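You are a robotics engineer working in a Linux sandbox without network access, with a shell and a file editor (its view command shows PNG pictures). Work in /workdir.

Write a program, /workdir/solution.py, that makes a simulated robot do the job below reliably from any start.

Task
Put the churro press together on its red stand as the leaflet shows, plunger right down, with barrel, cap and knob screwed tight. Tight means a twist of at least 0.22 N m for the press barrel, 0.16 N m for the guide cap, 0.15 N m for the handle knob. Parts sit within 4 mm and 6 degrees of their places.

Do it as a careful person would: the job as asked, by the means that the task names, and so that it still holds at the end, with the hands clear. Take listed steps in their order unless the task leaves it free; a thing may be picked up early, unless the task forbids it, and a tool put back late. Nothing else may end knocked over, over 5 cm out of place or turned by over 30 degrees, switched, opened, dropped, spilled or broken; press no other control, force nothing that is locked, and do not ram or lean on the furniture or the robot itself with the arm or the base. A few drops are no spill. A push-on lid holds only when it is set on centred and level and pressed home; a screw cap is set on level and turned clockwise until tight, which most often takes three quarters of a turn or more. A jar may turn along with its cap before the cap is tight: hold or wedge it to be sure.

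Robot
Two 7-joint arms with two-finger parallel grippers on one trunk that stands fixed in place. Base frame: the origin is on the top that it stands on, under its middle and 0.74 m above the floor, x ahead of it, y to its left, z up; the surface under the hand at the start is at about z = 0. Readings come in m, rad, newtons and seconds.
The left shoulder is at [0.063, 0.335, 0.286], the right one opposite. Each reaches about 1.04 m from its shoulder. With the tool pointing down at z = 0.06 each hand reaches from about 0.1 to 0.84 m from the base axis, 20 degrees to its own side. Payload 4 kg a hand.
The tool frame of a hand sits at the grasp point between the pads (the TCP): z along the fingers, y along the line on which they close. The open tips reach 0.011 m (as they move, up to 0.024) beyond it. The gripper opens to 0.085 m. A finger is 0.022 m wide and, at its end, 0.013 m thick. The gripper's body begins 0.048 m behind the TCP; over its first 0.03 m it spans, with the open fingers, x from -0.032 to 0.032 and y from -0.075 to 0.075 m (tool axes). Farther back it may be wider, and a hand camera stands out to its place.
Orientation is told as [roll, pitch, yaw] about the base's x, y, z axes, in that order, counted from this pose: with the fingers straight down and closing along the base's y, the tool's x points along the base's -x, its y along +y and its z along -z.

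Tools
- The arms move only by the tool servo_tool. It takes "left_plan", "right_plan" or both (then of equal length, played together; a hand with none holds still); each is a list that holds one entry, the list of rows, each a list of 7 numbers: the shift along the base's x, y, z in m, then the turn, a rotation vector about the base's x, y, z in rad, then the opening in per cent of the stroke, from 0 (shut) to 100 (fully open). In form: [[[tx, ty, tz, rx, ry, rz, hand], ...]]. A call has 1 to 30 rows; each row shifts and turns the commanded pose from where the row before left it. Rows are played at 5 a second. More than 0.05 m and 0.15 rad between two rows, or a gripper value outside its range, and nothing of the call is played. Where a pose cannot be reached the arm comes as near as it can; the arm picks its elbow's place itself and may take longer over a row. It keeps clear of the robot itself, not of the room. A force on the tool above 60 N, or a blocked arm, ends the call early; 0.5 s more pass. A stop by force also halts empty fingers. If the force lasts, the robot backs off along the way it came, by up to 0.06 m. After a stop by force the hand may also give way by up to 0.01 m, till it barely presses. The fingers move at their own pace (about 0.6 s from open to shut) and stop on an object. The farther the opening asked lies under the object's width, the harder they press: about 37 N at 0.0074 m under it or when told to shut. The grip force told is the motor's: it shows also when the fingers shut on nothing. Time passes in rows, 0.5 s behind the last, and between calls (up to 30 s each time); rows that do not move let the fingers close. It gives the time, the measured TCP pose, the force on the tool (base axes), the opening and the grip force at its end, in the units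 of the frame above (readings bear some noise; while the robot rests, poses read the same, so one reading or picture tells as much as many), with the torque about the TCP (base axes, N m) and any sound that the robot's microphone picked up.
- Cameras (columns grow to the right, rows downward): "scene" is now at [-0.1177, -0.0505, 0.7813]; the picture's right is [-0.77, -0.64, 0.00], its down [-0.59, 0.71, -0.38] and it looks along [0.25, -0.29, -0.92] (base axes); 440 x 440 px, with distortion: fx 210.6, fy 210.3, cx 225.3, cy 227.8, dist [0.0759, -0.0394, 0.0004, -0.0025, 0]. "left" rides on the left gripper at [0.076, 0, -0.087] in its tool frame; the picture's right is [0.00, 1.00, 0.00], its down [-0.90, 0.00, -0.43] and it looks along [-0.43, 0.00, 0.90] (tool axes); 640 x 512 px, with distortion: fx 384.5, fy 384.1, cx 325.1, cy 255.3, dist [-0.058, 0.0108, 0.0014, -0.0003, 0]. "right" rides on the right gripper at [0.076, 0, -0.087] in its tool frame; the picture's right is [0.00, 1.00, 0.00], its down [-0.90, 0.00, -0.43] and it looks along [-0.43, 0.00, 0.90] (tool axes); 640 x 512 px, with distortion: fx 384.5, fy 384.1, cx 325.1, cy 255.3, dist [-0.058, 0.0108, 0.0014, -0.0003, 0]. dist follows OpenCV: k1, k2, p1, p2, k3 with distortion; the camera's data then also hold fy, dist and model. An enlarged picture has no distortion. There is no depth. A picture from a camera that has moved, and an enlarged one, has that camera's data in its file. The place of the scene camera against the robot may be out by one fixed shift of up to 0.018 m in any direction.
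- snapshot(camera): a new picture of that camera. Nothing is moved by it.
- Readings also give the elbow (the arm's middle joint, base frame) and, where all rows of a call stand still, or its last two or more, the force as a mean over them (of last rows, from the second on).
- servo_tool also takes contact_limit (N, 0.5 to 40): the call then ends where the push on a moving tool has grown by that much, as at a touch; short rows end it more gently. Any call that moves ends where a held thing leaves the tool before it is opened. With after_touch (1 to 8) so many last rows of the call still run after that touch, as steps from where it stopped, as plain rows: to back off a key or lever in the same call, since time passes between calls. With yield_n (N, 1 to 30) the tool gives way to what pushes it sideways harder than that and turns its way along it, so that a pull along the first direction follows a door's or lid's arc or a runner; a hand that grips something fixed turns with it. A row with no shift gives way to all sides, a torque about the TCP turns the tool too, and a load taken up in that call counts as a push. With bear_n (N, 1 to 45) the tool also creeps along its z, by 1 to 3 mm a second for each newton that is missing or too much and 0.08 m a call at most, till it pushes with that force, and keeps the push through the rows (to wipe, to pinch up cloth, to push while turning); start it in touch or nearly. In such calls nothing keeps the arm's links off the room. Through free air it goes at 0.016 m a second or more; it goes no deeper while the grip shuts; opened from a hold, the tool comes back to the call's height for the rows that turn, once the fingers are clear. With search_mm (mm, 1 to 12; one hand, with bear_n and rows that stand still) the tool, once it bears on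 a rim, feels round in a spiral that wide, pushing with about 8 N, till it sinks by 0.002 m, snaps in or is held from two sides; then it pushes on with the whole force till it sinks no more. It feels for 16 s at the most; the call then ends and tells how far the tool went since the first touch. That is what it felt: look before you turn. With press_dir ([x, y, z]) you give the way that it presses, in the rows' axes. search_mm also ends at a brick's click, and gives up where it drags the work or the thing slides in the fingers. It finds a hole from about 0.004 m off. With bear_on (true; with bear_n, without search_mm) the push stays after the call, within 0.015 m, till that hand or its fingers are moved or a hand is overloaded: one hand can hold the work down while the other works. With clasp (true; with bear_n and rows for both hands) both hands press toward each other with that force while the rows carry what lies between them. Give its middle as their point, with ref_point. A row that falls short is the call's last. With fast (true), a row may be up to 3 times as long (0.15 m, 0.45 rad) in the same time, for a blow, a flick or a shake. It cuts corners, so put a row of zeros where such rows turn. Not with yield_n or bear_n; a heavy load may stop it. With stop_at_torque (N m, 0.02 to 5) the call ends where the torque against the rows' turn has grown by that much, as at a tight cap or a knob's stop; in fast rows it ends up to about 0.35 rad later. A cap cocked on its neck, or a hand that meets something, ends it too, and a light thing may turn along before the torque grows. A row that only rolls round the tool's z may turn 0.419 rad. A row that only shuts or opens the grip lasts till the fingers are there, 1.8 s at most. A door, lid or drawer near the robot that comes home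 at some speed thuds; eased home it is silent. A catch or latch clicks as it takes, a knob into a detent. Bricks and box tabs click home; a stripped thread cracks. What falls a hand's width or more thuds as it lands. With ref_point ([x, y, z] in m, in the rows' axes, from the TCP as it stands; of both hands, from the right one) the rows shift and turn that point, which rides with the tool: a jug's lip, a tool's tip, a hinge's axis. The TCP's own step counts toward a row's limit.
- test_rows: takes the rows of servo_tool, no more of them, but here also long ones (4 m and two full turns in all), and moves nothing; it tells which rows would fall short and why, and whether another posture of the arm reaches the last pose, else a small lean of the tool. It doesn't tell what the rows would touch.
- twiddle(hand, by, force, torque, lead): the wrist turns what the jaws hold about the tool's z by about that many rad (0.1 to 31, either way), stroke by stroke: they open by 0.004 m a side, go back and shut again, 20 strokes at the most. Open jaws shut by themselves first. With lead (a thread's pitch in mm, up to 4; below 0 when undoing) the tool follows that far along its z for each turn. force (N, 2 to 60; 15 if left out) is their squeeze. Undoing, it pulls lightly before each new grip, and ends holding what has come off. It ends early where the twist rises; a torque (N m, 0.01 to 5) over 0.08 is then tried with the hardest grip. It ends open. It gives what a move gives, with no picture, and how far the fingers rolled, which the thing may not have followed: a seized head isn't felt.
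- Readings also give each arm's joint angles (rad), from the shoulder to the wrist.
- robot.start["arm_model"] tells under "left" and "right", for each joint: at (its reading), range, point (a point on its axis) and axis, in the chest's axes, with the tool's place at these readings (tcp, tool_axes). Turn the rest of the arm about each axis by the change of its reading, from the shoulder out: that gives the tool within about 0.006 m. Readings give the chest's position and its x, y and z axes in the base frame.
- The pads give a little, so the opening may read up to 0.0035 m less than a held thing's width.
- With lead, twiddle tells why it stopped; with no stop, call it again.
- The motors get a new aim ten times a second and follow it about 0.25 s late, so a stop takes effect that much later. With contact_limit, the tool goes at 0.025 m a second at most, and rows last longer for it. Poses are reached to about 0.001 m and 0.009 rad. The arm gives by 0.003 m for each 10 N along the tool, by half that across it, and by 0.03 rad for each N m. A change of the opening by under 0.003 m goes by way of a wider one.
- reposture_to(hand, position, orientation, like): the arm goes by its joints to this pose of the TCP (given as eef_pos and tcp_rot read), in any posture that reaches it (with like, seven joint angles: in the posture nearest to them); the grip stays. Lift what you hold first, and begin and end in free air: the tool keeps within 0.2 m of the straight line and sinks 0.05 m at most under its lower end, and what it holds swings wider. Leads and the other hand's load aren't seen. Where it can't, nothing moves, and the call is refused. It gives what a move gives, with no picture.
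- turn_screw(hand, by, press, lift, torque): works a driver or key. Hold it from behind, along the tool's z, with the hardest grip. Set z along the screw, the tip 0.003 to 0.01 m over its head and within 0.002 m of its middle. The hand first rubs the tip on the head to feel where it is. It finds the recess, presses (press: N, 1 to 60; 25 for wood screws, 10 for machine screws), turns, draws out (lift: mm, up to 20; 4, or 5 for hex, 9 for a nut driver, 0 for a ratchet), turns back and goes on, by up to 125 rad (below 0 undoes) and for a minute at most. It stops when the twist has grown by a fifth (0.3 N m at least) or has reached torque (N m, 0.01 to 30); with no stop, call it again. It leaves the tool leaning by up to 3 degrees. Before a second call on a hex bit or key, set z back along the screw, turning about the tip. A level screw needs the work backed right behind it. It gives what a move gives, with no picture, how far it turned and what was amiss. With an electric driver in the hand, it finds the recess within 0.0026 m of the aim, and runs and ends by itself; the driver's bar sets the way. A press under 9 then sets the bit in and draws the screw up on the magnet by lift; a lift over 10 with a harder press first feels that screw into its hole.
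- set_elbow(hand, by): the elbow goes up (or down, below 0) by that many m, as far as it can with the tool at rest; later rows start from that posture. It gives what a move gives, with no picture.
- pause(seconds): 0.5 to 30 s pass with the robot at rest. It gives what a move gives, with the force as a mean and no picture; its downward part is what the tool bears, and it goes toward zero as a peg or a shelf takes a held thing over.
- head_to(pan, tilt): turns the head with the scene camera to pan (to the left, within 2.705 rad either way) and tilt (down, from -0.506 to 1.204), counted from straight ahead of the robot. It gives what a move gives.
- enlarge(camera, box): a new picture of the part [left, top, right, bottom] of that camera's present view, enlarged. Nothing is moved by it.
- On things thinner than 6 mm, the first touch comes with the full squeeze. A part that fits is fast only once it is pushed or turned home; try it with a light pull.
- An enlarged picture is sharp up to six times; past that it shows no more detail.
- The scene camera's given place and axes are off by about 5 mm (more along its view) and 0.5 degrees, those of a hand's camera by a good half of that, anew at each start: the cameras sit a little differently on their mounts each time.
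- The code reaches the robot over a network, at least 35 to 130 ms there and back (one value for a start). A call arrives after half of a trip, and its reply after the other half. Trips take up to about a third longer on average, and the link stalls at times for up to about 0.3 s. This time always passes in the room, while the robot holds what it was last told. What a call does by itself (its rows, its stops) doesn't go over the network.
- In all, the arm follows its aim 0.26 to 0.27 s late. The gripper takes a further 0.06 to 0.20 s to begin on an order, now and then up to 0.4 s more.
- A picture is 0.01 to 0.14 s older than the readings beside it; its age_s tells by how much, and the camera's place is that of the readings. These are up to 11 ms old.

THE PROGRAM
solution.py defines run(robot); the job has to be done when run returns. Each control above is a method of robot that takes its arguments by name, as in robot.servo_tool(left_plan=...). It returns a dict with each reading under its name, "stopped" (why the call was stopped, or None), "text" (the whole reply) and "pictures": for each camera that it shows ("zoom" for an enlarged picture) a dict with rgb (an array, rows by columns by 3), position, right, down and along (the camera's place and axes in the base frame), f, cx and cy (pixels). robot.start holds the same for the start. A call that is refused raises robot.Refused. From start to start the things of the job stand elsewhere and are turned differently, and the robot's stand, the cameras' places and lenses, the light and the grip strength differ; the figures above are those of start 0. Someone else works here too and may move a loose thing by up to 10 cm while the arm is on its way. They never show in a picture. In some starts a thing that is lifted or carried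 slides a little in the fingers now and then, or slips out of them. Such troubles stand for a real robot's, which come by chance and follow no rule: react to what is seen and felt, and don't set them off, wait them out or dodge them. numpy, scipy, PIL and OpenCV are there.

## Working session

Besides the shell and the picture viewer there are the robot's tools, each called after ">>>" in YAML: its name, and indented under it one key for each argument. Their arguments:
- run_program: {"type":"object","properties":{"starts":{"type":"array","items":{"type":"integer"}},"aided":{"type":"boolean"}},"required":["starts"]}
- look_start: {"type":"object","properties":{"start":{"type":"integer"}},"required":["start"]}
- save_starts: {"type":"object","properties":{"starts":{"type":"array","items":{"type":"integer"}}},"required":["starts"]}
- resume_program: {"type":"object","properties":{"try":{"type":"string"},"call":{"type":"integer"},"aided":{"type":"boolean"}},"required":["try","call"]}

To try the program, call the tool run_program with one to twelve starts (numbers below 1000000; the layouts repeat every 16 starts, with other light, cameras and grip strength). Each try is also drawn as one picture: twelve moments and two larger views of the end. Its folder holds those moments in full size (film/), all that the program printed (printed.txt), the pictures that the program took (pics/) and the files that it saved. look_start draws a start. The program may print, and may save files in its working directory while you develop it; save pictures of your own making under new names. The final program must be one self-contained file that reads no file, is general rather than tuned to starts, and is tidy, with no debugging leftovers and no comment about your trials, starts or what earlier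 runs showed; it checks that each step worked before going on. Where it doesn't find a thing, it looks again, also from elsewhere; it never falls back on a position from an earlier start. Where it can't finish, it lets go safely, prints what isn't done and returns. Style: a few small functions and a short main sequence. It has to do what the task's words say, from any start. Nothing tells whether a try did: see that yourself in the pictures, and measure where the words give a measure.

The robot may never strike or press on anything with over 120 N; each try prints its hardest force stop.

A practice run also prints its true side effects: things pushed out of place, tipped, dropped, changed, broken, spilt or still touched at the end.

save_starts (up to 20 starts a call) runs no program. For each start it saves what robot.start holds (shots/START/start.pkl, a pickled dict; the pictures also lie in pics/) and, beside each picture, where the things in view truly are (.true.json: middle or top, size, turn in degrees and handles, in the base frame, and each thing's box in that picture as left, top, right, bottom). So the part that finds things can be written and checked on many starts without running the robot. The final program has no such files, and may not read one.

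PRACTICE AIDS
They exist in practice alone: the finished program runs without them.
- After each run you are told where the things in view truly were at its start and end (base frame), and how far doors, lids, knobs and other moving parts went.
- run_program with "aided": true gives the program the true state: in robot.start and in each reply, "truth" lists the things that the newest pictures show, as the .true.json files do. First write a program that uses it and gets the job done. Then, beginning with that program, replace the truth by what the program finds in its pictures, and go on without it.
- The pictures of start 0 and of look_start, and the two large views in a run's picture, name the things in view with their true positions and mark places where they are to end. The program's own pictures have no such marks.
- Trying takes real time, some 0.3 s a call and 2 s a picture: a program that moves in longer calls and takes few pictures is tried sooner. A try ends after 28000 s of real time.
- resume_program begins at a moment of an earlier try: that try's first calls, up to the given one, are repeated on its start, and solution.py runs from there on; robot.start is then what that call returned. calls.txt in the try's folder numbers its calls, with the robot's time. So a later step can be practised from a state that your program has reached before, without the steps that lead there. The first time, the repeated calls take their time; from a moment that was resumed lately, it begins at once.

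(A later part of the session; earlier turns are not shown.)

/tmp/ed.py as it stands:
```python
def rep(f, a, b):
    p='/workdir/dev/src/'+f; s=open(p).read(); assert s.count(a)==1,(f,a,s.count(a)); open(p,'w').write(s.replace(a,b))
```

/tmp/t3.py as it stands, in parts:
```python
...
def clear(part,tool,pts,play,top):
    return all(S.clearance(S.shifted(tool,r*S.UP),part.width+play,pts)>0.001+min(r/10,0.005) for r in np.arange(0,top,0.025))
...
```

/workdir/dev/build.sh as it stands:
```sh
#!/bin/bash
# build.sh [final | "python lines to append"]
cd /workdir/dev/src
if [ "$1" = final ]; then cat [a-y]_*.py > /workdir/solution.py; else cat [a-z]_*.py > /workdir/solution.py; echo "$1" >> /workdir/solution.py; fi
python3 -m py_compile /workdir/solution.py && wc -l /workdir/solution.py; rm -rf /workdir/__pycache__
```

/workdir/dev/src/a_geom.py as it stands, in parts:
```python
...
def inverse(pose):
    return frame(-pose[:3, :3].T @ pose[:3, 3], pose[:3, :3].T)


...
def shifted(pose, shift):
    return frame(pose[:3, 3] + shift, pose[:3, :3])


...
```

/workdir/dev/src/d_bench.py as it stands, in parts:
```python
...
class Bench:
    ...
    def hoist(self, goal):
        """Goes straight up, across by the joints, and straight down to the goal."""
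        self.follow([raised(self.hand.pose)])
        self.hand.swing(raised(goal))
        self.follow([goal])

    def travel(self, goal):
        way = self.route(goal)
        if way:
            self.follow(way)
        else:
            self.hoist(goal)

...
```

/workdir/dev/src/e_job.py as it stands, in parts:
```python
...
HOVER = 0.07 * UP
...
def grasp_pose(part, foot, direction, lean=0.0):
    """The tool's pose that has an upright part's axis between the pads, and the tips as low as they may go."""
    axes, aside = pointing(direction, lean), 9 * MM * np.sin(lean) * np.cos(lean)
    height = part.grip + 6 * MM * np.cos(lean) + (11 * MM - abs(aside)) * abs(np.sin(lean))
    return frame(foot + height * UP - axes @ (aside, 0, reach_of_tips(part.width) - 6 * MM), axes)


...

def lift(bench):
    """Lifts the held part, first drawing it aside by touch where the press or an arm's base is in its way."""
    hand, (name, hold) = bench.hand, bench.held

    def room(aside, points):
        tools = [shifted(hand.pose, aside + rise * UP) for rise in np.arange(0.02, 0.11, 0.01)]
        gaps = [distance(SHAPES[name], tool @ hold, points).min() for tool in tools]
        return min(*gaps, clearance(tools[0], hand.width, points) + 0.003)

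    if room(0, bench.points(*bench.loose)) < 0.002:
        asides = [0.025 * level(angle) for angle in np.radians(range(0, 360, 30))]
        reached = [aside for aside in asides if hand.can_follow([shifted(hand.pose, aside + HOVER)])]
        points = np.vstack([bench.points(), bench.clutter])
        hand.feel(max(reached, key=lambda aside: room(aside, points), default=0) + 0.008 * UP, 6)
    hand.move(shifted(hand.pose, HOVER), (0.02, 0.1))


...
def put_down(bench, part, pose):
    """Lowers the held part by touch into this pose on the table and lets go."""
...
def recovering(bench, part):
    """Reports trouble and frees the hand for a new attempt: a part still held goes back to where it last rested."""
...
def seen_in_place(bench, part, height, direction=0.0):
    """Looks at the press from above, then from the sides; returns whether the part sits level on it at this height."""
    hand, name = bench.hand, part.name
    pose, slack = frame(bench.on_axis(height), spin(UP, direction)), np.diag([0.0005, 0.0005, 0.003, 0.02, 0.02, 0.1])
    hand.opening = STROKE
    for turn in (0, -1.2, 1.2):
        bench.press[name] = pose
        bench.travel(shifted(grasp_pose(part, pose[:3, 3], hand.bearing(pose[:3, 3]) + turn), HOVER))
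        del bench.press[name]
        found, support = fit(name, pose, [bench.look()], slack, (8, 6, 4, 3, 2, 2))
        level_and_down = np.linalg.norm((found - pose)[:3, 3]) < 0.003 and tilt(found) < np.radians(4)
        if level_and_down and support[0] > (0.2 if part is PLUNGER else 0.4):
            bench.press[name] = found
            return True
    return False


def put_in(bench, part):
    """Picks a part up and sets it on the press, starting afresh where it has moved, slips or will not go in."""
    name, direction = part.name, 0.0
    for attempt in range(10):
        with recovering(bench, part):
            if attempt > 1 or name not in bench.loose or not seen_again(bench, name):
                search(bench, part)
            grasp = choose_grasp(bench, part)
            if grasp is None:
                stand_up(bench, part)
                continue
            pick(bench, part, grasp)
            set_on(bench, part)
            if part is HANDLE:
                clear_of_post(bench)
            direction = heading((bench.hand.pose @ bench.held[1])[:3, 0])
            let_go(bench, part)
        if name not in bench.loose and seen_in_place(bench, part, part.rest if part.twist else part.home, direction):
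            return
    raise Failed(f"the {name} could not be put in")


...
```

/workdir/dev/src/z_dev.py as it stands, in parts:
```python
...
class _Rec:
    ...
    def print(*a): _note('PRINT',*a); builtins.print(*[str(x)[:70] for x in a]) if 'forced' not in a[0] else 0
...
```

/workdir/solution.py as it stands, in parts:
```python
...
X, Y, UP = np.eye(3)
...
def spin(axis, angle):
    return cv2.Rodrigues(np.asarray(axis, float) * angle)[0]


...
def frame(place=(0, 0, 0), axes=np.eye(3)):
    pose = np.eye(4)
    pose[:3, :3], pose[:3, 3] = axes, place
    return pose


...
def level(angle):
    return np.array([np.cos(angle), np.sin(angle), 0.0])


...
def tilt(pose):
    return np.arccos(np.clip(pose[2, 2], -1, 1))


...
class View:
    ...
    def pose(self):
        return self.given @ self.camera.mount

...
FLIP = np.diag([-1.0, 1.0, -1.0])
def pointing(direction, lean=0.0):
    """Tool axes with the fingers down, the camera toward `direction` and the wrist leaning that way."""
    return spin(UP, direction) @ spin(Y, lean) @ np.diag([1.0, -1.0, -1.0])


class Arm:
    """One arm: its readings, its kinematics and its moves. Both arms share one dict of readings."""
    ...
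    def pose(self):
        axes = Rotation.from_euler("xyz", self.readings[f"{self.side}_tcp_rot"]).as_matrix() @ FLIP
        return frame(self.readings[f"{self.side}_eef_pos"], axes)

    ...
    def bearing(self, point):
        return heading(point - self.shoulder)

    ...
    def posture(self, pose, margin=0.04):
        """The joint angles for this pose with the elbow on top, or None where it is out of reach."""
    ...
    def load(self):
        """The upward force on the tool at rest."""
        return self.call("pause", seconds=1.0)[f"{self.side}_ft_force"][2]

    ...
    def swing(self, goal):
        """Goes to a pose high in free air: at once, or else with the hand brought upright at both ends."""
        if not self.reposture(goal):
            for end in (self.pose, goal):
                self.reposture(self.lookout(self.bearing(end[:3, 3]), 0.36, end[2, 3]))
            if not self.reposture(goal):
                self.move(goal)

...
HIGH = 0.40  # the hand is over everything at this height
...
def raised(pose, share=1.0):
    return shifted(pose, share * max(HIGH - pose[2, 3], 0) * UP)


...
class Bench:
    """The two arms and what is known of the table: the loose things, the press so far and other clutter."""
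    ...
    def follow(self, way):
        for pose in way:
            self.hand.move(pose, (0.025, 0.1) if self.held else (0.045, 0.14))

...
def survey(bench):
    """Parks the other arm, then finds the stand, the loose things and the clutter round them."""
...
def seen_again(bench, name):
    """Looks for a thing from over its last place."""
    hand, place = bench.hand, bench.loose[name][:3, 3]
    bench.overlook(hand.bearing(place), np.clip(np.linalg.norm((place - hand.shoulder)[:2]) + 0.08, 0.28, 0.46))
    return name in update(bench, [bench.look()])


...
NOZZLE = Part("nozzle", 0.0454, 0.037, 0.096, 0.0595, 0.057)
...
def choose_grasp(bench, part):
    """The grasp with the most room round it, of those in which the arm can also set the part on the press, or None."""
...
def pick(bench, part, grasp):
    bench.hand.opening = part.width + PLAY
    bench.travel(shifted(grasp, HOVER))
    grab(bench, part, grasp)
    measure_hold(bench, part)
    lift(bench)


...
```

```bash
cd /workdir; cat runs/049_start30001/mc.txt; sed -n 340,420p runs/041_start20028/calls.txt | tr '\n' ';'; dev/build.sh final; cat >> solution.py <<'EOF'

import pickle as _pk
def run(robot):
    np.set_printoptions(suppress=True,precision=2,linewidth=200)
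    st=_pk.load(open('/workdir/dev/resume_033_start184.pkl','rb'))['start']
    rd={**st,**{k:v for k,v in robot.start.items() if v is not None}}
    class R:
        Refused=robot.Refused
        def __getattr__(s,n):
            def f(**k):
                try: r=getattr(robot,n)(**k)
                except robot.Refused as e: print('  REFUSED',n,str(e)[:300]); raise
                print('  ',n,np.array(r['right_eef_pos']),np.array(r['right_joint angles']),r['stopped'],r['right_width']); return r
            return f
    h=Arm(R(),'right',rd); h.opening=0
    print(h.pose[:3,3].round(3),rd['right_tcp_rot'],'slant',round(180-np.degrees(tilt(h.pose))),np.array(rd['right_joint angles']),h.posture(h.pose,0),rd['right_width'])
    goal=frame(np.array([0.07,-0.76,0.4]),Rotation.from_euler('xyz',[-0.082,-0.902,-2.506]).as_matrix()@FLIP)
    print(h.posture(goal))
    h.swing(goal)
EOF
```

```text
[-0.46 -0.06 -0.02  2.31  1.42  1.18 -1.65] [-1.45  0.02  0.    1.57 -0.01  1.31  1.07] ['rep'] ok dev 0.58340 719.4 s snapshot;341 721.6 s servo_tool;342 722.5 s servo_tool;343 722.6 s snapshot;344 724.9 s servo_tool;345 725.8 s servo_tool;346 725.9 s snapshot;347 728.3 s servo_tool;348 729.1 s servo_tool;349 729.2 s snapshot;350 749.7 s servo_tool;351 752.5 s servo_tool;352 753.4 s servo_tool;353 753.5 s snapshot;354 757.0 s servo_tool;355 757.9 s servo_tool;356 758.0 s snapshot;357 761.5 s servo_tool;358 762.3 s servo_tool;359 762.4 s snapshot;360 769.1 s servo_tool;361 773.2 s reposture_to;362 776.1 s servo_tool;363 776.9 s servo_tool;364 777.0 s snapshot;365 778.0 s servo_tool;366 781.2 s servo_tool;367 782.1 s servo_tool;368 782.9 s servo_tool;369 783.8 s servo_tool;370 784.6 s servo_tool;371 786.2 s servo_tool;372 788.1 s servo_tool;373 792.7 s servo_tool;374 799.9 s servo_tool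;375 801.1 s servo_tool;376 802.7 s pause;377 804.5 s servo_tool;378 805.4 s servo_tool;379 806.8 s servo_tool;380 807.9 s servo_tool;381 808.9 s servo_tool;382 810.6 s pause;383 811.8 s servo_tool;384 812.9 s servo_tool;1498 /workdir/solution.py
```

>>> resume_program:
  try: "041_start20028"
  call: 373

```text
start 20028: the program ran to its end; ended at 803 s after 1 calls; force stops 0; side effects: none; picture: runs/050_start20028/film.png
truly, at the start (base frame, m): star nozzle middle [0.149, -0.723, 0.025], turned 166.0 degrees; plunger middle [0.008, -0.508, 0.083], turned 168.0 degrees; cross handle middle [0.331, -0.574, 0.01], turned -103.0 degrees; press barrel middle [0.026, -0.653, 0.058], turned -148.0 degrees; guide cap middle [0.266, -0.357, 0.015], turned 43.0 degrees; nozzle rest middle [0.248, -0.69, 0.017], turned 90.0 degrees; hibiscus mould middle [0.238, -0.027, 0.053], turned 90.0 degrees; pineapple mould middle [0.238, -0.079, 0.053], turned 90.0 degrees; mamey mould middle [0.238, -0.131, 0.053], turned 90.0 degrees; lime mould middle [0.238, -0.183, 0.053], turned 90.0 degrees; lime mould middle [0.158, -0.027, 0.053], turned 90.0 degrees
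truly, at the end (base frame, m): plunger middle [0.008, -0.508, 0.083], turned 168.0 degrees; cross handle middle [0.331, -0.574, 0.01], turned -103.0 degrees; press barrel middle [0.026, -0.653, 0.058], turned -148.0 degrees; guide cap middle [0.266, -0.357, 0.015], turned 43.0 degrees
[ 0.08 -0.74  0.4 ] [-0.007, 1.135, -0.005] slant 65 [-0.88  0.54  0.09  1.41  0.87  1.89 -2.2 ] [-0.94  0.54  0.    1.41  0.89  1.92 -2.22] 0.0
[-0.95  0.2   0.    1.72  0.91  1.43  1.31]
   reposture_to [ 0.07 -0.76  0.4 ] [-1.01  0.2  -0.07  1.72  0.92  1.44  1.3 ] None 0.0
```

```bash
cd /workdir; grep -h REFUSED runs/*/notes.txt | cut -c1-300 | head -20; grep -l REFUSED runs/*/notes.txt | head -20; grep -c '== turn' runs/*/notes.txt | awk -F: '{s+=$2} END {print s}'
```

```text
 626 1332.0 REFUSED reposture_to it found no way there; nothing moved
 723 1599.0 REFUSED reposture_to it found no way there; nothing moved
runs/038_start210/notes.txt
147
```

```bash
cd /workdir; grep -n -B8 -A6 REFUSED runs/038_start210/notes.txt | cut -c1-220; python3 - <<'EOF'
import pickle, numpy as np
np.set_printoptions(suppress=True,precision=2,linewidth=200)
L=pickle.load(open('/workdir/runs/038_start210/log.pkl','rb'))
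for i in (626,723):
    for j in range(i-2,i+4):
        n,k,r=L[j]
        if 'right_eef_pos' in r: print(j,n,np.array(r['right_eef_pos']),r['right_tcp_rot'],np.array(r['right_joint angles']),r['right_width'],r['stopped'])
    print()
EOF
```

```text
306- 605 1240.9    . twiddle {} 2.601 [ 208.3 -299.5  191. ] F [-1.0, 0.0, 0.1] w 0.0684 None []
307- 607 1253.0    . twiddle {} 2.601 [ 207.8 -299.   190. ] F [0.5, 0.2, -0.2] w 0.0678 None []
308- 609 1264.9    . twiddle {} 2.601 [ 208.4 -299.4  190.5] F [0.9, 0.0, -0.4] w 0.0683 None []
309- 611 1276.9    . twiddle {} 2.601 [ 208.3 -299.3  190.2] F [0.1, 0.3, 0.2] w 0.068 None []
310- 617 1292.1    . twiddle {} 2.601 [ 209.  -299.9  190.3] F [-0.2, 0.0, 0.2] w 0.0676 None []
311- 623 1307.2    . twiddle {} 2.601 [ 208.7 -300.1  190.1] F [0.3, 0.0, 0.2] w 0.0682 None []
312- 625 1310.8 screwed barrel 33.8
313- 625 1310.8 == turn barrel from tilt 180 slant 65 to [344.2  23.4  27. ] ax [ 15.  -55.3] yaw 15 tilt 90 end slant 25 cpu 235
314: 626 1332.0 REFUSED reposture_to it found no way there; nothing moved
315- 629 1345.5    . servo_tool {}  [ 207.8 -297.6  260.3] F [0.7, 0.1, 0.0] w 0.0726  ["right hand out of reach, approached as far as the arm can: row 5 (row 5: the arm would meet the robot's body; short by 0.009 m and 
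316- 630 1346.3    . servo_tool {}  [ 207.8 -297.5  260.8] F [0.3, -0.8, -0.5] w 0.0726  ["right hand out of reach, approached as far as the arm can: row 1 (row 1: the arm would meet the robot's body; short by 0.018 m an
317- 631 1347.1    . servo_tool {}  [ 207.8 -297.5  260.8] F [-0.8, -0.2, 0.3] w 0.0726  ["right hand out of reach, approached as far as the arm can: row 1 (row 1: the arm would meet the robot's body; short by 0.019 m an
318- 631 1347.1 PRINT barrel: the right hand does not reach [ 0.207 -0.297  0.187]
319- 632 1348.7    . pause {}  [ 207.8 -297.5  260.8] F [0.7, 1.0, 0.5] w 0.0726  []
320- 635 1354.3    . servo_tool {}  [ 244.2 -291.9  352. ] F [1.2, -0.4, -0.1] w 0.085  ['right hand out of reach, approached as far as the arm can: row 10 (row 10: joint 6, 7 at its end (1 is at the shoulder); short by 
--
343- 694 1502.9    . twiddle {} 2.601 [ 208.6 -299.4  189.9] F [-0.6, -0.5, -0.2] w 0.0683 None []
344- 700 1517.7    . twiddle {} 2.601 [ 208.  -301.1  190.1] F [0.6, 0.8, 0.7] w 0.0664 None []
345- 702 1529.7    . twiddle {} 2.601 [ 208.  -299.1  190.2] F [0.3, 0.5, 0.2] w 0.0679 None []
346- 708 1545.0    . twiddle {} 2.601 [ 207.8 -300.6  190.4] F [0.1, -0.3, -0.4] w 0.068 None []
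347- 714 1560.1    . twiddle {} 2.601 [ 208.9 -301.1  190.1] F [0.4, -0.3, 0.6] w 0.0674 None []
348- 720 1575.2    . twiddle {} 2.601 [ 209.2 -299.8  190.3] F [-0.1, 0.4, 0.0] w 0.0687 None []
349- 722 1578.2 screwed barrel 33.8
350- 722 1578.2 == turn barrel from tilt 180 slant 65 to [344.2  23.4  27. ] ax [ 15.  -55.3] yaw 15 tilt 90 end slant 25 cpu 255
351: 723 1599.0 REFUSED reposture_to it found no way there; nothing moved
352- 726 1612.6    . servo_tool {}  [ 206.8 -297.3  289.1] F [-0.2, -0.2, 0.0] w 0.072  ["right hand out of reach, approached as far as the arm can: row 5 (row 5: the arm would meet the robot's body; short by 0.008 m and
353- 726 1612.6 PRINT barrel: a move was stopped: stopped in row 6 (right hand): the arm was blocked (forearm on something outside); the commanded pose is now the measured one
354- 727 1614.2    . pause {}  [ 206.8 -297.2  289.5] F [0.8, 0.6, -0.1] w 0.072  []
355- 730 1619.8    . servo_tool {}  [ 245.  -291.2  371.2] F [-1.2, 0.0, 0.1] w 0.0847  ['right hand out of reach, approached as far as the arm can: row 10 (row 10: joint 6, 7 at its end (1 is at the shoulder); short by 
356- 731 1621.0    . servo_tool {}  [ 244.6 -292.9  371.1] F [0.5, -0.6, 0.2] w 0.0847  ['right hand out of reach, approached as far as the arm can: row 2 (row 2: joint 6, 7 at its end (1 is at the shoulder); short by 0.
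357- 732 1622.0    . servo_tool {}  [ 244.5 -294.5  371.5] F [-0.7, 0.2, 0.9] w 0.0847  ['right hand out of reach, approached as far as the arm can: row 2 (row 2: joint 6, 7 at its end (1 is at the shoulder); short by 0.
624 servo_tool [ 0.21 -0.3   0.26] [-0.003, 0.005, 2.042] [ 0.3  -0.35  0.06  2.28  0.03  1.21 -1.35] 0.0663 None
625 servo_tool [ 0.21 -0.3   0.4 ] [-0.005, 0.005, 2.042] [ 0.3  -0.4   0.05  1.86  0.02  1.68 -1.35] 0.0726 None
626 servo_tool [ 0.21 -0.3   0.4 ] [-0.197, -1.127, -0.737] [-1.92 -1.57  0.41  2.17 -0.56  1.84 -2.3 ] 0.0726 None
627 servo_tool [ 0.21 -0.3   0.4 ] [0.005, -1.134, -1.047] [-2.   -1.58  0.43  2.14 -0.55  1.88 -2.41] 0.0726 None
628 servo_tool [ 0.21 -0.3   0.26] [0.002, -1.14, -1.053] [-1.75 -2.05  0.19  2.37 -0.47  1.82 -2.82] 0.0726 None
629 servo_tool [ 0.21 -0.3   0.26] [0.002, -1.135, -1.052] [-1.75 -2.04  0.19  2.37 -0.47  1.82 -2.81] 0.0726 None

721 servo_tool [ 0.21 -0.3   0.26] [0.0, -0.005, 2.035] [ 0.3  -0.35  0.07  2.28  0.02  1.21 -1.35] 0.0661 None
722 servo_tool [ 0.21 -0.3   0.4 ] [0.0, -0.004, 2.035] [ 0.3  -0.39  0.06  1.85  0.02  1.68 -1.35] 0.072 None
723 servo_tool [ 0.21 -0.3   0.4 ] [-0.197, -1.117, -0.738] [-1.93 -1.56  0.42  2.17 -0.56  1.85 -2.28] 0.072 None
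724 servo_tool [ 0.21 -0.3   0.4 ] [-0.005, -1.131, -1.04] [-2.02 -1.57  0.44  2.14 -0.55  1.89 -2.39] 0.072 None
725 servo_tool [ 0.21 -0.3   0.29] [0.008, -1.131, -1.049] [-1.75 -1.94  0.2   2.34 -0.48  1.78 -2.77] 0.072 stopped in row 6 (right hand): the arm was blocked (forearm on something outside); the commanded pose is now the measured one
726 pause [ 0.21 -0.3   0.29] [0.007, -1.129, -1.049] [-1.75 -1.94  0.2   2.34 -0.48  1.78 -2.77] 0.072 None
```

```bash
cd /workdir; dev/build.sh final; cat >> solution.py <<'EOF'

def run(robot):
    np.set_printoptions(suppress=True,precision=2,linewidth=200)
    log=[]
    class R:
        Refused=robot.Refused; start=robot.start
        def __getattr__(s,n):
            def f(**k):
                try: r=getattr(robot,n)(**k)
                except robot.Refused as e: log.append('REF '+str(e)[:260]); raise
                log.append(n[:3]); return r
            return f
    b=Bench(R()); h=b.hand
    survey(b); seen_again(b,'nozzle'); pick(b,NOZZLE,choose_grasp(b,NOZZLE)); b.follow([raised(h.pose)])
    rng=np.random.default_rng(int(abs(h.pose[0,3])*1e6)); n=0; ref=0; out=[]
    while n<60 and h.width>0.01:
        br=h.bearing(h.pose[:3,3])+rng.uniform(-.3,.3) if n%2 else rng.uniform(-1.75,0.2); br=np.clip(br,-1.75,0.2)
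        g=frame(h.shoulder*(1,1,0)+rng.uniform(0.25,0.5)*level(br)+HIGH*UP, spin(level(rng.uniform(0,6.28)),rng.choice([0,0,0.3,0.6]))@pointing(rng.uniform(0,6.28),rng.choice([-1,1])*rng.uniform(0.8,1.2)))
        if h.posture(g) is None or tilt(g)<np.pi-1.3: continue
        n+=1; log.clear(); a0=np.array(h.readings['right_joint angles'])
        try: h.swing(g); res='ok'
        except Failed as e: res=str(e)[:60]
        dev=np.abs(np.array(h.readings['right_joint angles'])-h.posture(g)).max()
        if len(log)>1 or dev>0.5:
            ref+=1; out.append(f"{a0} {h.posture(g)} {log} {res} dev {dev:.2f}")
    open('mc.txt','w').write('\n'.join(out))
    print(n,ref,h.width,[o[-14:] for o in out])
EOF
```

```text
1498 /workdir/solution.py
```

>>> run_program:
  starts: [30002,30003]
  aided: true

```text
start 30002: the program ran to its end; ended at 137 s after 54 calls; force stops 0; side effects: none; picture: runs/051_start30002/film.png
truly, at the start (base frame, m): star nozzle middle [0.248, -0.553, 0.025], turned -5.0 degrees; plunger middle [0.17, -0.119, 0.083], turned -136.0 degrees; cross handle middle [0.339, -0.274, 0.01], turned -59.0 degrees; press barrel middle [0.166, -0.493, 0.058], turned 116.0 degrees; guide cap middle [0.295, -0.128, 0.015], turned 80.0 degrees; handle knob middle [0.055, -0.149, 0.015], turned 161.0 degrees; lime mould middle [0.288, 0.067, 0.053], turned 90.0 degrees; mamey mould middle [0.288, 0.119, 0.053], turned 90.0 degrees; hopper middle [0.293, -0.74, 0.048], turned 90.0 degrees; pineapple mould middle [0.208, 0.067, 0.053], turned 90.0 degrees; pineapple mould middle [0.288, 0.171, 0.053], turned 90.0 degrees; nozzle rest middle [0.298, -0.44, 0.017], turned 90.0 degrees; hibiscus mould middle [0.208, 0.119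, 0.053], turned 90.0 degrees; mould holder middle [0.248, 0.145, 0.016], turned 90.0 degrees; hibiscus mould middle [0.288, 0.223, 0.053], turned 90.0 degrees; mamey mould middle [0.208, 0.171, 0.053], turned 90.0 degrees
truly, at the end (base frame, m): star nozzle middle [0.2, -0.397, 0.021], turned -161.0 degrees; plunger middle [0.17, -0.119, 0.083], turned -136.0 degrees; cross handle middle [0.339, -0.274, 0.01], turned -59.0 degrees; guide cap middle [0.295, -0.128, 0.015], turned 80.0 degrees; handle knob middle [0.055, -0.149, 0.015], turned 161.0 degrees; hibiscus mould middle [0.288, 0.223, 0.053], turned 90.0 degrees; hopper middle [0.293, -0.74, 0.048], turned 90.0 degrees; pineapple mould middle [0.288, 0.171, 0.053], turned 90.0 degrees; lime mould middle [0.208, 0.223, 0.053], turned 90.0 degrees; mamey mould middle [0.288, 0.119, 0.053], turned 90.0 degrees; mamey mould middle [0.208, 0.171, 0.053], turned 90.0 degrees; nozzle rest middle [0.329, -0.415, 0.017], turned 102.0 degrees
6 0 0.0 []

start 30003: the program ran to its end; ended at 140 s after 57 calls; force stops 0; side effects: none; picture: runs/051_start30003/film.png
truly, at the start (base frame, m): star nozzle middle [0.221, -0.768, 0.025], turned -19.0 degrees; plunger middle [0.023, -0.462, 0.083], turned 166.0 degrees; cross handle middle [0.283, -0.436, 0.01], turned -61.0 degrees; press barrel middle [0.015, -0.642, 0.058], turned 72.0 degrees; guide cap middle [0.156, -0.329, 0.015], turned -11.0 degrees; handle knob middle [0.187, -0.436, 0.015], turned -46.0 degrees; leaflet middle [-0.168, -0.565, 0.133], turned 95.0 degrees; hibiscus mould middle [0.238, -0.027, 0.053], turned 90.0 degrees; pineapple mould middle [0.238, -0.079, 0.053], turned 90.0 degrees; mamey mould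 middle [0.238, -0.131, 0.053], turned 90.0 degrees; nozzle rest middle [0.248, -0.69, 0.017], turned 90.0 degrees; lime mould middle [0.238, -0.183, 0.053], turned 90.0 degrees; lime mould middle [0.158, -0.027, 0.053], turned 90.0 degrees; mamey mould middle [0.158, -0.079, 0.053], turned 90.0 degrees
truly, at the end (base frame, m): star nozzle middle [0.205, -0.45, 0.021], turned -66.0 degrees; plunger middle [0.023, -0.462, 0.083], turned 166.0 degrees; cross handle middle [0.301, -0.356, 0.01], turned 7.0 degrees; press barrel middle [0.015, -0.642, 0.058], turned 72.0 degrees; guide cap middle [0.156, -0.329, 0.015], turned -11.0 degrees; handle knob middle [0.143, -0.45, 0.015], turned -64.0 degrees; nozzle rest middle [0.248, -0.69, 0.017], turned 90.0 degrees
3 3 0.0003 ["'] ok dev 0.09", "'] ok dev 0.13", 'g lef dev 2.27']
```

```bash
cd /workdir; cat runs/051_*/mc.txt | cut -c1-330
```

```text
[-1.2   0.38  0.04  1.09 -0.01  1.68  0.01] [-1.52 -0.17  0.    2.23  1.42  0.32  1.85] ['REF it found no way there; nothing moved', 'rep', 'rep', 'rep'] ok dev 0.09
[-1.43 -0.17  0.08  2.23  1.41  0.34  1.87] [-0.71  0.03  0.    1.86  0.7   1.72 -2.17] ['REF it found no way there; nothing moved', 'rep', 'rep', 'rep'] ok dev 0.13
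[-0.83  0.03 -0.13  1.86  0.7   1.72 -2.17] [-1.29  0.25  0.    1.58 -0.61  1.85  2.26] ['REF it found no way there; nothing moved', 'rep', 'rep'] a move was stopped: stopped (right hand): the held thing lef dev 2.27
```

```bash
cd /tmp; cat > e2.py <<'EOF'
from ed import rep
rep('e_job.py', '''    lift(bench)
    bench.hoist(shifted(goal @ inverse(bench.held[1]), HOVER))
    put_down(bench, part, goal)
''', '''    lift(bench)
    put_down(bench, part, goal)
''')
rep('e_job.py', '''        bench.press[name] = pose
        bench.travel(shifted(grasp_pose(part, pose[:3, 3], hand.bearing(pose[:3, 3]) + turn), HOVER))
        del bench.press[name]
''', '''        bench.press[name] = pose
        try:
            bench.travel(shifted(grasp_pose(part, pose[:3, 3], hand.bearing(pose[:3, 3]) + turn), HOVER))
        finally:
            del bench.press[name]
''')
rep('e_job.py', '''    name, direction = part.name, 0.0
    for attempt in range(10):
''', '''    name, height, direction = part.name, part.rest if part.twist else part.home, 0.0
    for attempt in range(15):
''')
rep('e_job.py', '''        if name not in bench.loose and seen_in_place(bench, part, part.rest if part.twist else part.home, direction):
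            return
''', '''        with recovering(bench, part):
            if name not in bench.loose and seen_in_place(bench, part, height, direction):
                return
''')
EOF
python3 e2.py; cd /workdir; cat dev/brief.sh; dev/build.sh "DROPS=('nozzle',); TOPPLE=True; UPTO=0"
```

```text
#!/bin/bash
# brief.sh RUNGLOB LINES
for d in /workdir/runs/$1; do basename $d; grep -E "DROP|PRINT|0 search |== turn|contact_limit.: 6|Error" $d/notes.txt | grep -v -E "handle is not seen|forced drop" | sed -E 's/\[[^]]*\] ax \[[^]]*\] yaw [-0-9]+//; s/None//; s/a move was stopped: stopped//; s/\(right hand\)//; s/the held thing left the tool.*/LEFT/; s/^ *([0-9]+) +[0-9.]+/\1/' | cut -c1-130 | head -${2:-14}; done
1635 /workdir/solution.py
```

>>> run_program:
  starts: [30004,30005,30006,30007,30008,30009,30010,30011]
  aided: true

```text
start 30004: the program ran to its end; ended at 242 s after 134 calls; force stops 0; side effects: none; picture: runs/052_start30004/film.png
truly, at the start (base frame, m): star nozzle middle [0.139, -0.703, 0.025], turned -50.0 degrees; plunger middle [0.024, -0.439, 0.083], turned -18.0 degrees; cross handle middle [0.285, -0.548, 0.01], turned -91.0 degrees; press barrel middle [0.036, -0.735, 0.058], turned 175.0 degrees; guide cap middle [0.234, -0.375, 0.015], turned 93.0 degrees; hibiscus mould middle [0.238, -0.027, 0.053], turned 90.0 degrees; pineapple mould middle [0.238, -0.079, 0.053], turned 90.0 degrees; nozzle rest middle [0.248, -0.69, 0.017], turned 90.0 degrees; mamey mould middle [0.238, -0.131, 0.053], turned 90.0 degrees; lime mould middle [0.238, -0.183, 0.053], turned 90.0 degrees; mould holder middle [0.198, -0.105, 0.016], turned 90.0 degrees
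truly, at the end (base frame, m): star nozzle middle [0.157, -0.551, 0.082], turned -12.0 degrees; plunger middle [0.024, -0.439, 0.083], turned -18.0 degrees; cross handle middle [0.285, -0.548, 0.01], turned -91.0 degrees; press barrel middle [0.036, -0.735, 0.058], turned 175.0 degrees; guide cap middle [0.234, -0.375, 0.015], turned 93.0 degrees; handle knob middle [0.108, -0.408, 0.015], turned 144.0 degrees; nozzle rest middle [0.248, -0.69, 0.017], turned 90.0 degrees; leaflet middle [-0.182, -0.487, 0.133], turned 100.0 degrees
not done: the handle is not seen right down and across the stand

start 30005: the program ran to its end; ended at 342 s after 178 calls; force stops 0; side effects: none; picture: runs/052_start30005/film.png
truly, at the start (base frame, m): star nozzle middle [0.223, -0.779, 0.025], turned 51.0 degrees; plunger middle [-0.015, -0.563, 0.083], turned -66.0 degrees; cross handle middle [0.266, -0.446, 0.01], turned -108.0 degrees; press barrel middle [-0.001, -0.719, 0.058], turned -93.0 degrees; guide cap middle [0.274, -0.298, 0.015], turned -58.0 degrees; handle knob middle [0.137, -0.434, 0.015], turned 54.0 degrees; nozzle rest middle [0.248, -0.69, 0.017], turned 90.0 degrees; hopper middle [0.243, -0.99, 0.048], turned 90.0 degrees; hibiscus mould middle [0.238, -0.027, 0.053], turned 90.0 degrees; pineapple mould middle [0.238, -0.079, 0.053], turned 90.0 degrees; leaflet middle [-0.206, -0.601, 0.133], turned 93.0 degrees; mamey mould middle [0.238, -0.131, 0.053], turned 90.0 degrees; lime mould middle [0.238, -0.183, 0.053], turned 90.0 degrees
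truly, at the end (base frame, m): star nozzle middle [0.157, -0.55, 0.082], turned 147.0 degrees; plunger middle [-0.015, -0.563, 0.083], turned -66.0 degrees; cross handle middle [0.266, -0.446, 0.01], turned -108.0 degrees; press barrel middle [-0.001, -0.719, 0.058], turned -93.0 degrees; guide cap middle [0.274, -0.298, 0.015], turned -58.0 degrees; handle knob middle [0.137, -0.434, 0.015], turned 54.0 degrees; nozzle rest middle [0.248, -0.69, 0.017], turned 90.0 degrees; leaflet middle [-0.206, -0.601, 0.133], turned 93.0 degrees
not done: the handle is not seen right down and across the stand

start 30006: the program ran to its end; ended at 228 s after 126 calls; force stops 0; side effects: none; picture: runs/052_start30006/film.png
truly, at the start (base frame, m): star nozzle middle [0.281, -0.48, 0.026], turned -32.0 degrees; plunger middle [0.078, -0.151, 0.083], turned 73.0 degrees; cross handle middle [0.354, -0.405, 0.01], turned -85.0 degrees; press barrel middle [0.176, -0.425, 0.058], turned -162.0 degrees; guide cap middle [0.321, -0.199, 0.015], turned 157.0 degrees; handle knob middle [0.223, -0.16, 0.015], turned 178.0 degrees; nozzle rest middle [0.279, -0.427, 0.017], turned 107.0 degrees; hopper middle [0.293, -0.74, 0.048], turned 90.0 degrees; lime mould middle [0.288, 0.067, 0.053], turned 90.0 degrees; mamey mould middle [0.288, 0.119, 0.053], turned 90.0 degrees; pineapple mould middle [0.208, 0.067, 0.053], turned 90.0 degrees; pineapple mould middle [0.288, 0.171, 0.053], turned 90.0 degrees; hibiscus mould middle [0.208, 0.119, 0.053], turned 90.0 degrees
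truly, at the end (base frame, m): star nozzle middle [0.207, -0.3, 0.082], turned 61.0 degrees; plunger middle [0.078, -0.151, 0.083], turned 73.0 degrees; cross handle middle [0.354, -0.405, 0.01], turned -85.0 degrees; press barrel middle [0.176, -0.425, 0.058], turned -162.0 degrees; guide cap middle [0.321, -0.199, 0.015], turned 157.0 degrees; handle knob middle [0.223, -0.16, 0.015], turned 178.0 degrees; nozzle rest middle [0.279, -0.426, 0.017], turned 107.0 degrees; hibiscus mould middle [0.288, 0.223, 0.053], turned 90.0 degrees; pineapple mould middle [0.288, 0.171, 0.053], turned 90.0 degrees; lime mould middle [0.208, 0.223, 0.053], turned 90.0 degrees; mamey mould middle [0.288, 0.119, 0.053], turned 90.0 degrees; mamey mould middle [0.208, 0.171, 0.053], turned 90.0 degrees; leaflet middle [-0.162, -0.37, 0.133], turned 89.0 degrees
not done: the handle is not seen right down and across the stand

start 30007: the program ran to its end; ended at 565 s after 284 calls; force stops 0; side effects: none; picture: runs/052_start30007/film.png
truly, at the start (base frame, m): star nozzle middle [0.179, -0.159, 0.025], turned 98.0 degrees; plunger middle [0.064, -0.225, 0.083], turned -61.0 degrees; cross handle middle [0.313, -0.235, 0.01], turned 79.0 degrees; press barrel middle [0.182, -0.391, 0.058], turned 90.0 degrees; guide cap middle [0.3, -0.107, 0.015], turned 140.0 degrees; handle knob middle [0.091, -0.149, 0.015], turned -157.0 degrees; hopper middle [0.293, -0.69, 0.048], turned 90.0 degrees; nozzle rest middle [0.298, -0.39, 0.017], turned 90.0 degrees; lime mould middle [0.288, 0.117, 0.053], turned 90.0 degrees; mamey mould middle [0.288, 0.169, 0.053], turned 90.0 degrees; pineapple mould middle [0.208, 0.117, 0.053], turned 90.0 degrees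; pineapple mould middle [0.288, 0.221, 0.053], turned 90.0 degrees; hibiscus mould middle [0.208, 0.169, 0.053], turned 90.0 degrees
truly, at the end (base frame, m): star nozzle middle [0.207, -0.25, 0.082], turned 74.0 degrees; plunger middle [0.064, -0.225, 0.083], turned -61.0 degrees; cross handle middle [0.313, -0.235, 0.01], turned 79.0 degrees; press barrel middle [0.182, -0.391, 0.058], turned 90.0 degrees; guide cap middle [0.3, -0.107, 0.015], turned 140.0 degrees; handle knob middle [0.07, -0.148, 0.015], turned -151.0 degrees; nozzle rest middle [0.298, -0.39, 0.017], turned 90.0 degrees; hibiscus mould middle [0.288, 0.273, 0.053], turned 90.0 degrees; pineapple mould middle [0.288, 0.221, 0.053], turned 90.0 degrees; mamey mould middle [0.288, 0.169, 0.053], turned 90.0 degrees; lime mould middle [0.208, 0.273, 0.053], turned 90.0 degrees; mamey mould middle [0.208, 0.221, 0.053], turned 90.0 degrees; lime mould middle [0.288, 0.117, 0.053], turned 90.0 degrees; leaflet middle [-0.131, -0.322, 0.133], turned 94.0 degrees; hibiscus mould middle [0.208, 0.169, 0.053], turned 90.0 degrees; mould holder middle [0.248, 0.195, 0.016], turned 90.0 degrees
nozzle: a move was stopped: stopped in row 6 (right hand): the held th
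nozzle: a move was stopped: stopped in row 14 (right hand): the held t
not done: the handle is not seen right down and across the stand

start 30008: the program ran to its end; ended at 791 s after 386 calls; force stops 0; side effects: none; picture: runs/052_start30008/film.png
truly, at the start (base frame, m): star nozzle middle [0.051, -0.233, 0.025], turned 135.0 degrees; plunger middle [0.116, -0.112, 0.083], turned -20.0 degrees; cross handle middle [0.344, -0.31, 0.01], turned 65.0 degrees; press barrel middle [0.188, -0.481, 0.058], turned 155.0 degrees; guide cap middle [0.298, -0.1, 0.015], turned -178.0 degrees; handle knob middle [0.217, -0.13, 0.015], turned -138.0 degrees; lime mould middle [0.288, 0.067, 0.053], turned 90.0 degrees; mamey mould middle [0.288, 0.119, 0.053], turned 90.0 degrees; nozzle rest middle [0.298, -0.44, 0.017], turned 90.0 degrees; pineapple mould middle [0.208, 0.067, 0.053], turned 90.0 degrees; pineapple mould middle [0.288, 0.171, 0.053], turned 90.0 degrees; hibiscus mould middle [0.208, 0.119, 0.053], turned 90.0 degrees; hopper middle [0.293, -0.74, 0.048], turned 90.0 degrees
truly, at the end (base frame, m): star nozzle middle [0.208, -0.301, 0.082], turned -143.0 degrees; plunger middle [0.116, -0.112, 0.083], turned -20.0 degrees; cross handle middle [0.344, -0.31, 0.01], turned 65.0 degrees; press barrel middle [0.188, -0.481, 0.058], turned 155.0 degrees; guide cap middle [0.298, -0.1, 0.015], turned -178.0 degrees; handle knob middle [0.217, -0.13, 0.015], turned -138.0 degrees; nozzle rest middle [0.298, -0.44, 0.017], turned 90.0 degrees; hibiscus mould middle [0.288, 0.223, 0.053], turned 90.0 degrees; pineapple mould middle [0.288, 0.171, 0.053], turned 90.0 degrees; lime mould middle [0.208, 0.223, 0.053],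 turned 90.0 degrees; mamey mould middle [0.288, 0.119, 0.053], turned 90.0 degrees; leaflet middle [-0.14, -0.339, 0.133], turned 101.0 degrees; mamey mould middle [0.208, 0.171, 0.053], turned 90.0 degrees
nozzle: a move was stopped: stopped in row 6 (right hand): the held th
nozzle: a move was stopped: stopped in row 10 (right hand): the held t
nozzle: there is no room to grip the nozzle
nozzle: there is no room to grip the nozzle
not done: the handle is not seen right down and across the stand

start 30009: the program ran to its end; ended at 247 s after 135 calls; force stops 0; side effects: none; picture: runs/052_start30009/film.png
truly, at the start (base frame, m): star nozzle middle [0.098, -0.636, 0.025], turned 85.0 degrees; plunger middle [0.167, -0.326, 0.083], turned -69.0 degrees; cross handle middle [0.288, -0.61, 0.01], turned 13.0 degrees; press barrel middle [0.12, -0.734, 0.058], turned 157.0 degrees; guide cap middle [0.283, -0.448, 0.015], turned -38.0 degrees; pineapple mould middle [0.238, -0.079, 0.053], turned 90.0 degrees; mamey mould middle [0.238, -0.131, 0.053], turned 90.0 degrees; hibiscus mould middle [0.238, -0.027, 0.053], turned 90.0 degrees; lime mould middle [0.238, -0.183, 0.053], turned 90.0 degrees; nozzle rest middle [0.248, -0.69, 0.017], turned 90.0 degrees; hopper middle [0.243, -0.99, 0.048], turned 90.0 degrees; mould holder middle [0.198, -0.105, 0.016], turned 90.0 degrees; mamey mould middle [0.158, -0.079, 0.053], turned 90.0 degrees; hibiscus mould middle [0.158, -0.131, 0.053], turned 90.0 degrees; lime mould middle [0.158, -0.027, 0.053], turned 90.0 degrees; pineapple mould middle [0.158, -0.183, 0.053], turned 90.0 degrees
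truly, at the end (base frame, m): star nozzle middle [0.158, -0.55, 0.082], turned 99.0 degrees; plunger middle [0.167, -0.326, 0.083], turned -69.0 degrees; cross handle middle [0.288, -0.61, 0.01], turned 13.0 degrees; press barrel middle [0.12, -0.734, 0.058], turned 157.0 degrees; guide cap middle [0.283, -0.448, 0.015], turned -38.0 degrees; handle knob middle [0.124, -0.396, 0.015], turned -101.0 degrees; nozzle rest middle [0.248, -0.69, 0.017], turned 90.0 degrees; leaflet middle [-0.143, -0.468, 0.133], turned 102.0 degrees
not done: the handle is not seen right down and across the stand

start 30010: the program ran to its end; ended at 266 s after 144 calls; force stops 0; side effects: none; picture: runs/052_start30010/film.png
truly, at the start (base frame, m): star nozzle middle [0.338, -0.323, 0.025], turned -159.0 degrees; plunger middle [0.052, -0.217, 0.083], turned -37.0 degrees; cross handle middle [0.277, -0.035, 0.01], turned 9.0 degrees; guide cap middle [0.338, -0.18, 0.015], turned 46.0 degrees; handle knob middle [0.236, -0.103, 0.015], turned 86.0 degrees; nozzle rest middle [0.298, -0.44, 0.017], turned 90.0 degrees; lime mould middle [0.288, 0.067, 0.053], turned 90.0 degrees; mamey mould middle [0.288, 0.119, 0.053], turned 90.0 degrees; hopper middle [0.293, -0.74, 0.048], turned 90.0 degrees; pineapple mould middle [0.288, 0.171, 0.053], turned 90.0 degrees; pineapple mould middle [0.208, 0.067, 0.053], turned 90.0 degrees; hibiscus mould middle [0.208, 0.119, 0.053], turned 90.0 degrees; hibiscus mould middle [0.288, 0.223, 0.053], turned 90.0 degrees
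truly, at the end (base frame, m): star nozzle middle [0.209, -0.3, 0.082], turned -153.0 degrees; plunger middle [0.052, -0.217, 0.083], turned -37.0 degrees; cross handle middle [0.277, -0.035, 0.01], turned 9.0 degrees; press barrel middle [0.088, -0.434, 0.058], turned 122.0 degrees; guide cap middle [0.338, -0.18, 0.015], turned 46.0 degrees; handle knob middle [0.236, -0.103, 0.015], turned 86.0 degrees; nozzle rest middle [0.298, -0.44, 0.017], turned 90.0 degrees; hibiscus mould middle [0.288, 0.223, 0.053], turned 90.0 degrees; pineapple mould middle [0.288, 0.171, 0.053], turned 90.0 degrees; lime mould middle [0.208, 0.223, 0.053], turned 90.0 degrees; mamey mould middle [0.288, 0.119, 0.053], turned 90.0 degrees; leaflet middle [-0.132, -0.357, 0.133], turned 85.0 degrees; mamey mould middle [0.208, 0.171, 0.053], turned 90.0 degrees
nozzle: the hand touched something on its way down to the nozzle
not done: the handle is not seen right down and across the stand

start 30011: the program ran to its end; ended at 240 s after 128 calls; force stops 0; side effects: none; picture: runs/052_start30011/film.png
truly, at the start (base frame, m): star nozzle middle [0.267, -0.798, 0.025], turned 87.0 degrees; plunger middle [-0.01, -0.41, 0.083], turned 52.0 degrees; cross handle middle [0.313, -0.532, 0.01], turned 85.0 degrees; press barrel middle [0.049, -0.689, 0.058], turned 35.0 degrees; guide cap middle [0.21, -0.289, 0.015], turned -166.0 degrees; handle knob middle [0.257, -0.479, 0.015], turned 27.0 degrees; pineapple mould middle [0.238, -0.079, 0.053], turned 90.0 degrees; nozzle rest middle [0.248, -0.69, 0.017], turned 90.0 degrees; hibiscus mould middle [0.238, -0.027, 0.053], turned 90.0 degrees; mamey mould middle [0.238, -0.131, 0.053], turned 90.0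 degrees; lime mould middle [0.238, -0.183, 0.053], turned 90.0 degrees
truly, at the end (base frame, m): star nozzle middle [0.158, -0.551, 0.082], turned 91.0 degrees; plunger middle [-0.01, -0.41, 0.083], turned 52.0 degrees; cross handle middle [0.313, -0.532, 0.01], turned 85.0 degrees; press barrel middle [0.049, -0.689, 0.058], turned 35.0 degrees; guide cap middle [0.21, -0.289, 0.015], turned -166.0 degrees; handle knob middle [0.257, -0.479, 0.015], turned 27.0 degrees; nozzle rest middle [0.248, -0.69, 0.017], turned 90.0 degrees; leaflet middle [-0.2, -0.448, 0.133], turned 90.0 degrees
not done: the handle is not seen right down and across the stand
```

```bash
cd /workdir; dev/brief.sh '052_*' 24; grep -c -E "out of reach|REFUSED" runs/052_*/notes.txt; python3 - <<'EOF'
import pickle, numpy as np, glob
np.set_printoptions(suppress=True,precision=2,linewidth=200)
for f in sorted(glob.glob('/workdir/runs/052_*/log.pkl')):
    L=pickle.load(open(f,'rb'))
    j3=[abs(r['right_joint angles'][2]) for n,k,r in L if 'right_joint angles' in r]
    held=[(round(r['right_eef_pos'][2],2)) for n,k,r in L if n=='reposture_to' and 0.01<r['right_width']<0.056]
    print(f[-22:-8],'max j3',max(j3),'held repostures',len(held))
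EOF
```

```text
052_start30004
49 DROP nozzle [0.1399, -0.7042, 0.1134] 0.0
92 search nozzle  tilt 0 mid [ 147. -706.   24.] {'centre': [0.147, -0.705, 0.025], 'yaw': -54.0, 'tilt': 0, 'foot_top_z': [0.0, 0
052_start30005
47 DROP nozzle [0.2226, -0.7778, 0.1726] 0.0003
90 search nozzle  tilt 63 mid [ 223. -777.   21.] {'centre': [0.223, -0.778, 0.021], 'yaw': 35.0, 'tilt': 63, 'foot_top_z': [-0.02
90 == turn nozzle from tilt 63 slant 30 to  tilt 0 end slant 33 cpu 44
140 search nozzle  tilt 0 mid [ 311. -577.   24.] {'centre': [0.311, -0.578, 0.025], 'yaw': 167.0, 'tilt': 0, 'foot_top_z': [0.0, 
052_start30006
49 DROP nozzle [0.2835, -0.4879, 0.1264] 0.0002
92 search nozzle  tilt 7 mid [ 280. -481.   25.] {'centre': [0.28, -0.48, 0.026], 'yaw': -27.0, 'tilt': 8, 'foot_top_z': [-0.004, 
052_start30007
49 DROP nozzle [0.1798, -0.1565, 0.1728] 0.0
92 search nozzle  tilt 63 mid [ 131. -156.   21.] {'centre': [0.131, -0.157, 0.021], 'yaw': 32.0, 'tilt': 64, 'foot_top_z': [-0.02
92 == turn nozzle from tilt 63 slant 31 to  tilt 0 end slant 38 cpu 45
102 PRINT nozzle:  in row 6 : LEFT
145 search nozzle  tilt 63 mid [ 122. -155.   21.] {'centre': [0.123, -0.156, 0.021], 'yaw': 31.0, 'tilt': 64, 'foot_top_z': [-0.0
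145 == turn nozzle from tilt 63 slant 20 to  tilt 0 end slant 43 cpu 66
155 PRINT nozzle:  in row 14 : LEFT
198 search nozzle  tilt 63 mid [129. -59.  21.] {'centre': [0.129, -0.059, 0.021], 'yaw': 32.0, 'tilt': 63, 'foot_top_z': [-0.014,
198 == turn nozzle from tilt 63 slant 20 to  tilt 0 end slant 43 cpu 97
247 search nozzle  tilt 0 mid [208.  -9.  24.] {'centre': [0.209, -0.01, 0.025], 'yaw': 66.0, 'tilt': 0, 'foot_top_z': [0.0, 0.049
052_start30008
46 DROP nozzle [0.0567, -0.2275, 0.0951] 0.0447
90 search nozzle  tilt 0 mid [  50. -231.   24.] {'centre': [0.05, -0.232, 0.025], 'yaw': 135.0, 'tilt': 0, 'foot_top_z': [0.0, 0.
104 PRINT nozzle:  in row 6 : LEFT
141 search nozzle  tilt 63 mid [  14. -207.   21.] {'centre': [0.014, -0.207, 0.021], 'yaw': -163.0, 'tilt': 63, 'foot_top_z': [-0
141 == turn nozzle from tilt 63 slant 28 to  tilt 63 end slant 10 cpu 64
155 PRINT nozzle:  in row 10 : LEFT
195 search nozzle  tilt 63 mid [ -15. -245.   21.] {'centre': [-0.015, -0.246, 0.021], 'yaw': -99.0, 'tilt': 63, 'foot_top_z': [-0
195 PRINT nozzle: there is no room to grip the nozzle
222 search nozzle  tilt 63 mid [ -15. -246.   21.] {'centre': [-0.015, -0.246, 0.021], 'yaw': -99.0, 'tilt': 63, 'foot_top_z': [-0
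222 PRINT nozzle: there is no room to grip the nozzle
249 search nozzle  tilt 63 mid [ -15. -245.   21.] {'centre': [-0.015, -0.246, 0.021], 'yaw': -99.0, 'tilt': 63, 'foot_top_z': [-0
249 == turn nozzle from tilt 63 slant 36 to  tilt 63 end slant 5 cpu 150
300 search nozzle  tilt 63 mid [ 350. -548.   21.] {'centre': [0.35, -0.549, 0.021], 'yaw': -49.0, 'tilt': 63, 'foot_top_z': [-0.0
300 == turn nozzle from tilt 63 slant 30 to  tilt 0 end slant 33 cpu 169
351 search nozzle  tilt 0 mid [ 359. -540.   24.] {'centre': [0.359, -0.541, 0.025], 'yaw': 171.0, 'tilt': 0, 'foot_top_z': [0.0, 
052_start30009
50 DROP nozzle [0.0998, -0.6354, 0.0934] 0.0442
97 search nozzle  tilt 0 mid [ 100. -638.   24.] {'centre': [0.099, -0.638, 0.025], 'yaw': 84.0, 'tilt': 0, 'foot_top_z': [0.0, 0.
052_start30010
40 PRINT nozzle: the hand touched something on its way down to the nozzle
61 DROP nozzle [0.3322, -0.2574, 0.0977] 0.045
108 search nozzle  tilt 0 mid [ 333. -258.   24.] {'centre': [0.333, -0.258, 0.025], 'yaw': -154.0, 'tilt': 0, 'foot_top_z': [0.0,
052_start30011
49 DROP nozzle [0.2666, -0.7987, 0.1849] 0.0
92 search nozzle  tilt 0 mid [ 256. -770.   24.] {'centre': [0.256, -0.77, 0.025], 'yaw': 89.0, 'tilt': 0, 'foot_top_z': [0.0, 0.0
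runs/052_start30004/notes.txt:0
runs/052_start30005/notes.txt:0
runs/052_start30006/notes.txt:0
runs/052_start30007/notes.txt:0
runs/052_start30008/notes.txt:0
runs/052_start30009/notes.txt:0
runs/052_start30010/notes.txt:0
runs/052_start30011/notes.txt:0
052_start30004 max j3 1.211 held repostures 0
052_start30005 max j3 1.213 held repostures 0
052_start30006 max j3 1.196 held repostures 0
052_start30007 max j3 2.032 held repostures 0
052_start30008 max j3 1.864 held repostures 0
052_start30009 max j3 1.215 held repostures 0
052_start30010 max j3 1.234 held repostures 0
052_start30011 max j3 1.201 held repostures 0
```

```bash
cd /workdir; cat > /tmp/elb.py <<'EOF'
import pickle, numpy as np, glob, sys
np.set_printoptions(suppress=True,precision=2,linewidth=200)
for f in sorted(glob.glob(f'/workdir/runs/{sys.argv[1]}_*/log.pkl')):
    L=pickle.load(open(f,'rb'))
    E=np.array([[i,*r['right_elbow'],*r['right_joint angles']] for i,(n,k,r) in enumerate(L) if 'right_elbow' in r and i>5])
    lo=E[np.argmin(E[:,3])]; bk=E[np.argmin(E[:,1])]
    print(f[-22:-8],'lowest elbow',lo,'back',bk[:4])
EOF
python3 /tmp/elb.py 052; dev/build.sh "DROPS=('barrel','plunger','cap','handle','knob'); TOPPLE=True"
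```

```text
052_start30004 lowest elbow [48.    0.09 -0.59  0.62 -1.44  0.66  0.07  1.67 -0.2   1.17 -0.28] back [30.    0.03 -0.27  0.7 ]
052_start30005 lowest elbow [107.     0.33  -0.44   0.59  -0.38   0.75  -0.07   2.04   0.81   0.82   0.4 ] back [31.    0.03 -0.27  0.7 ]
052_start30006 lowest elbow [97.    0.16 -0.56  0.62 -1.12  0.65 -0.39  2.09  0.02  0.78 -0.63] back [20.   -0.11 -0.31  0.67]
052_start30007 lowest elbow [213.     0.39  -0.26   0.54   0.24   0.93  -0.52   1.97  -0.36   0.72  -0.76] back [282.    -0.11  -0.27   0.67]
052_start30008 lowest elbow [316.     0.37  -0.22   0.54   0.36   0.91   0.81   2.04  -0.12   0.59  -1.8 ] back [141.    -0.14  -0.41   0.65]
052_start30009 lowest elbow [105.     0.06  -0.52   0.66  -1.53   0.48  -0.11   2.28   0.14   0.39  -0.14] back [31.    0.03 -0.27  0.7 ]
052_start30010 lowest elbow [112.     0.32  -0.4    0.61  -0.23   0.7   -0.69   2.08   0.53   0.85  -0.56] back [146.    -0.1   -0.3    0.67]
052_start30011 lowest elbow [39.    0.17 -0.59  0.59 -1.14  0.76  0.03  1.59 -0.04  0.79  0.04] back [30.    0.03 -0.27  0.7 ]
1635 /workdir/solution.py
```

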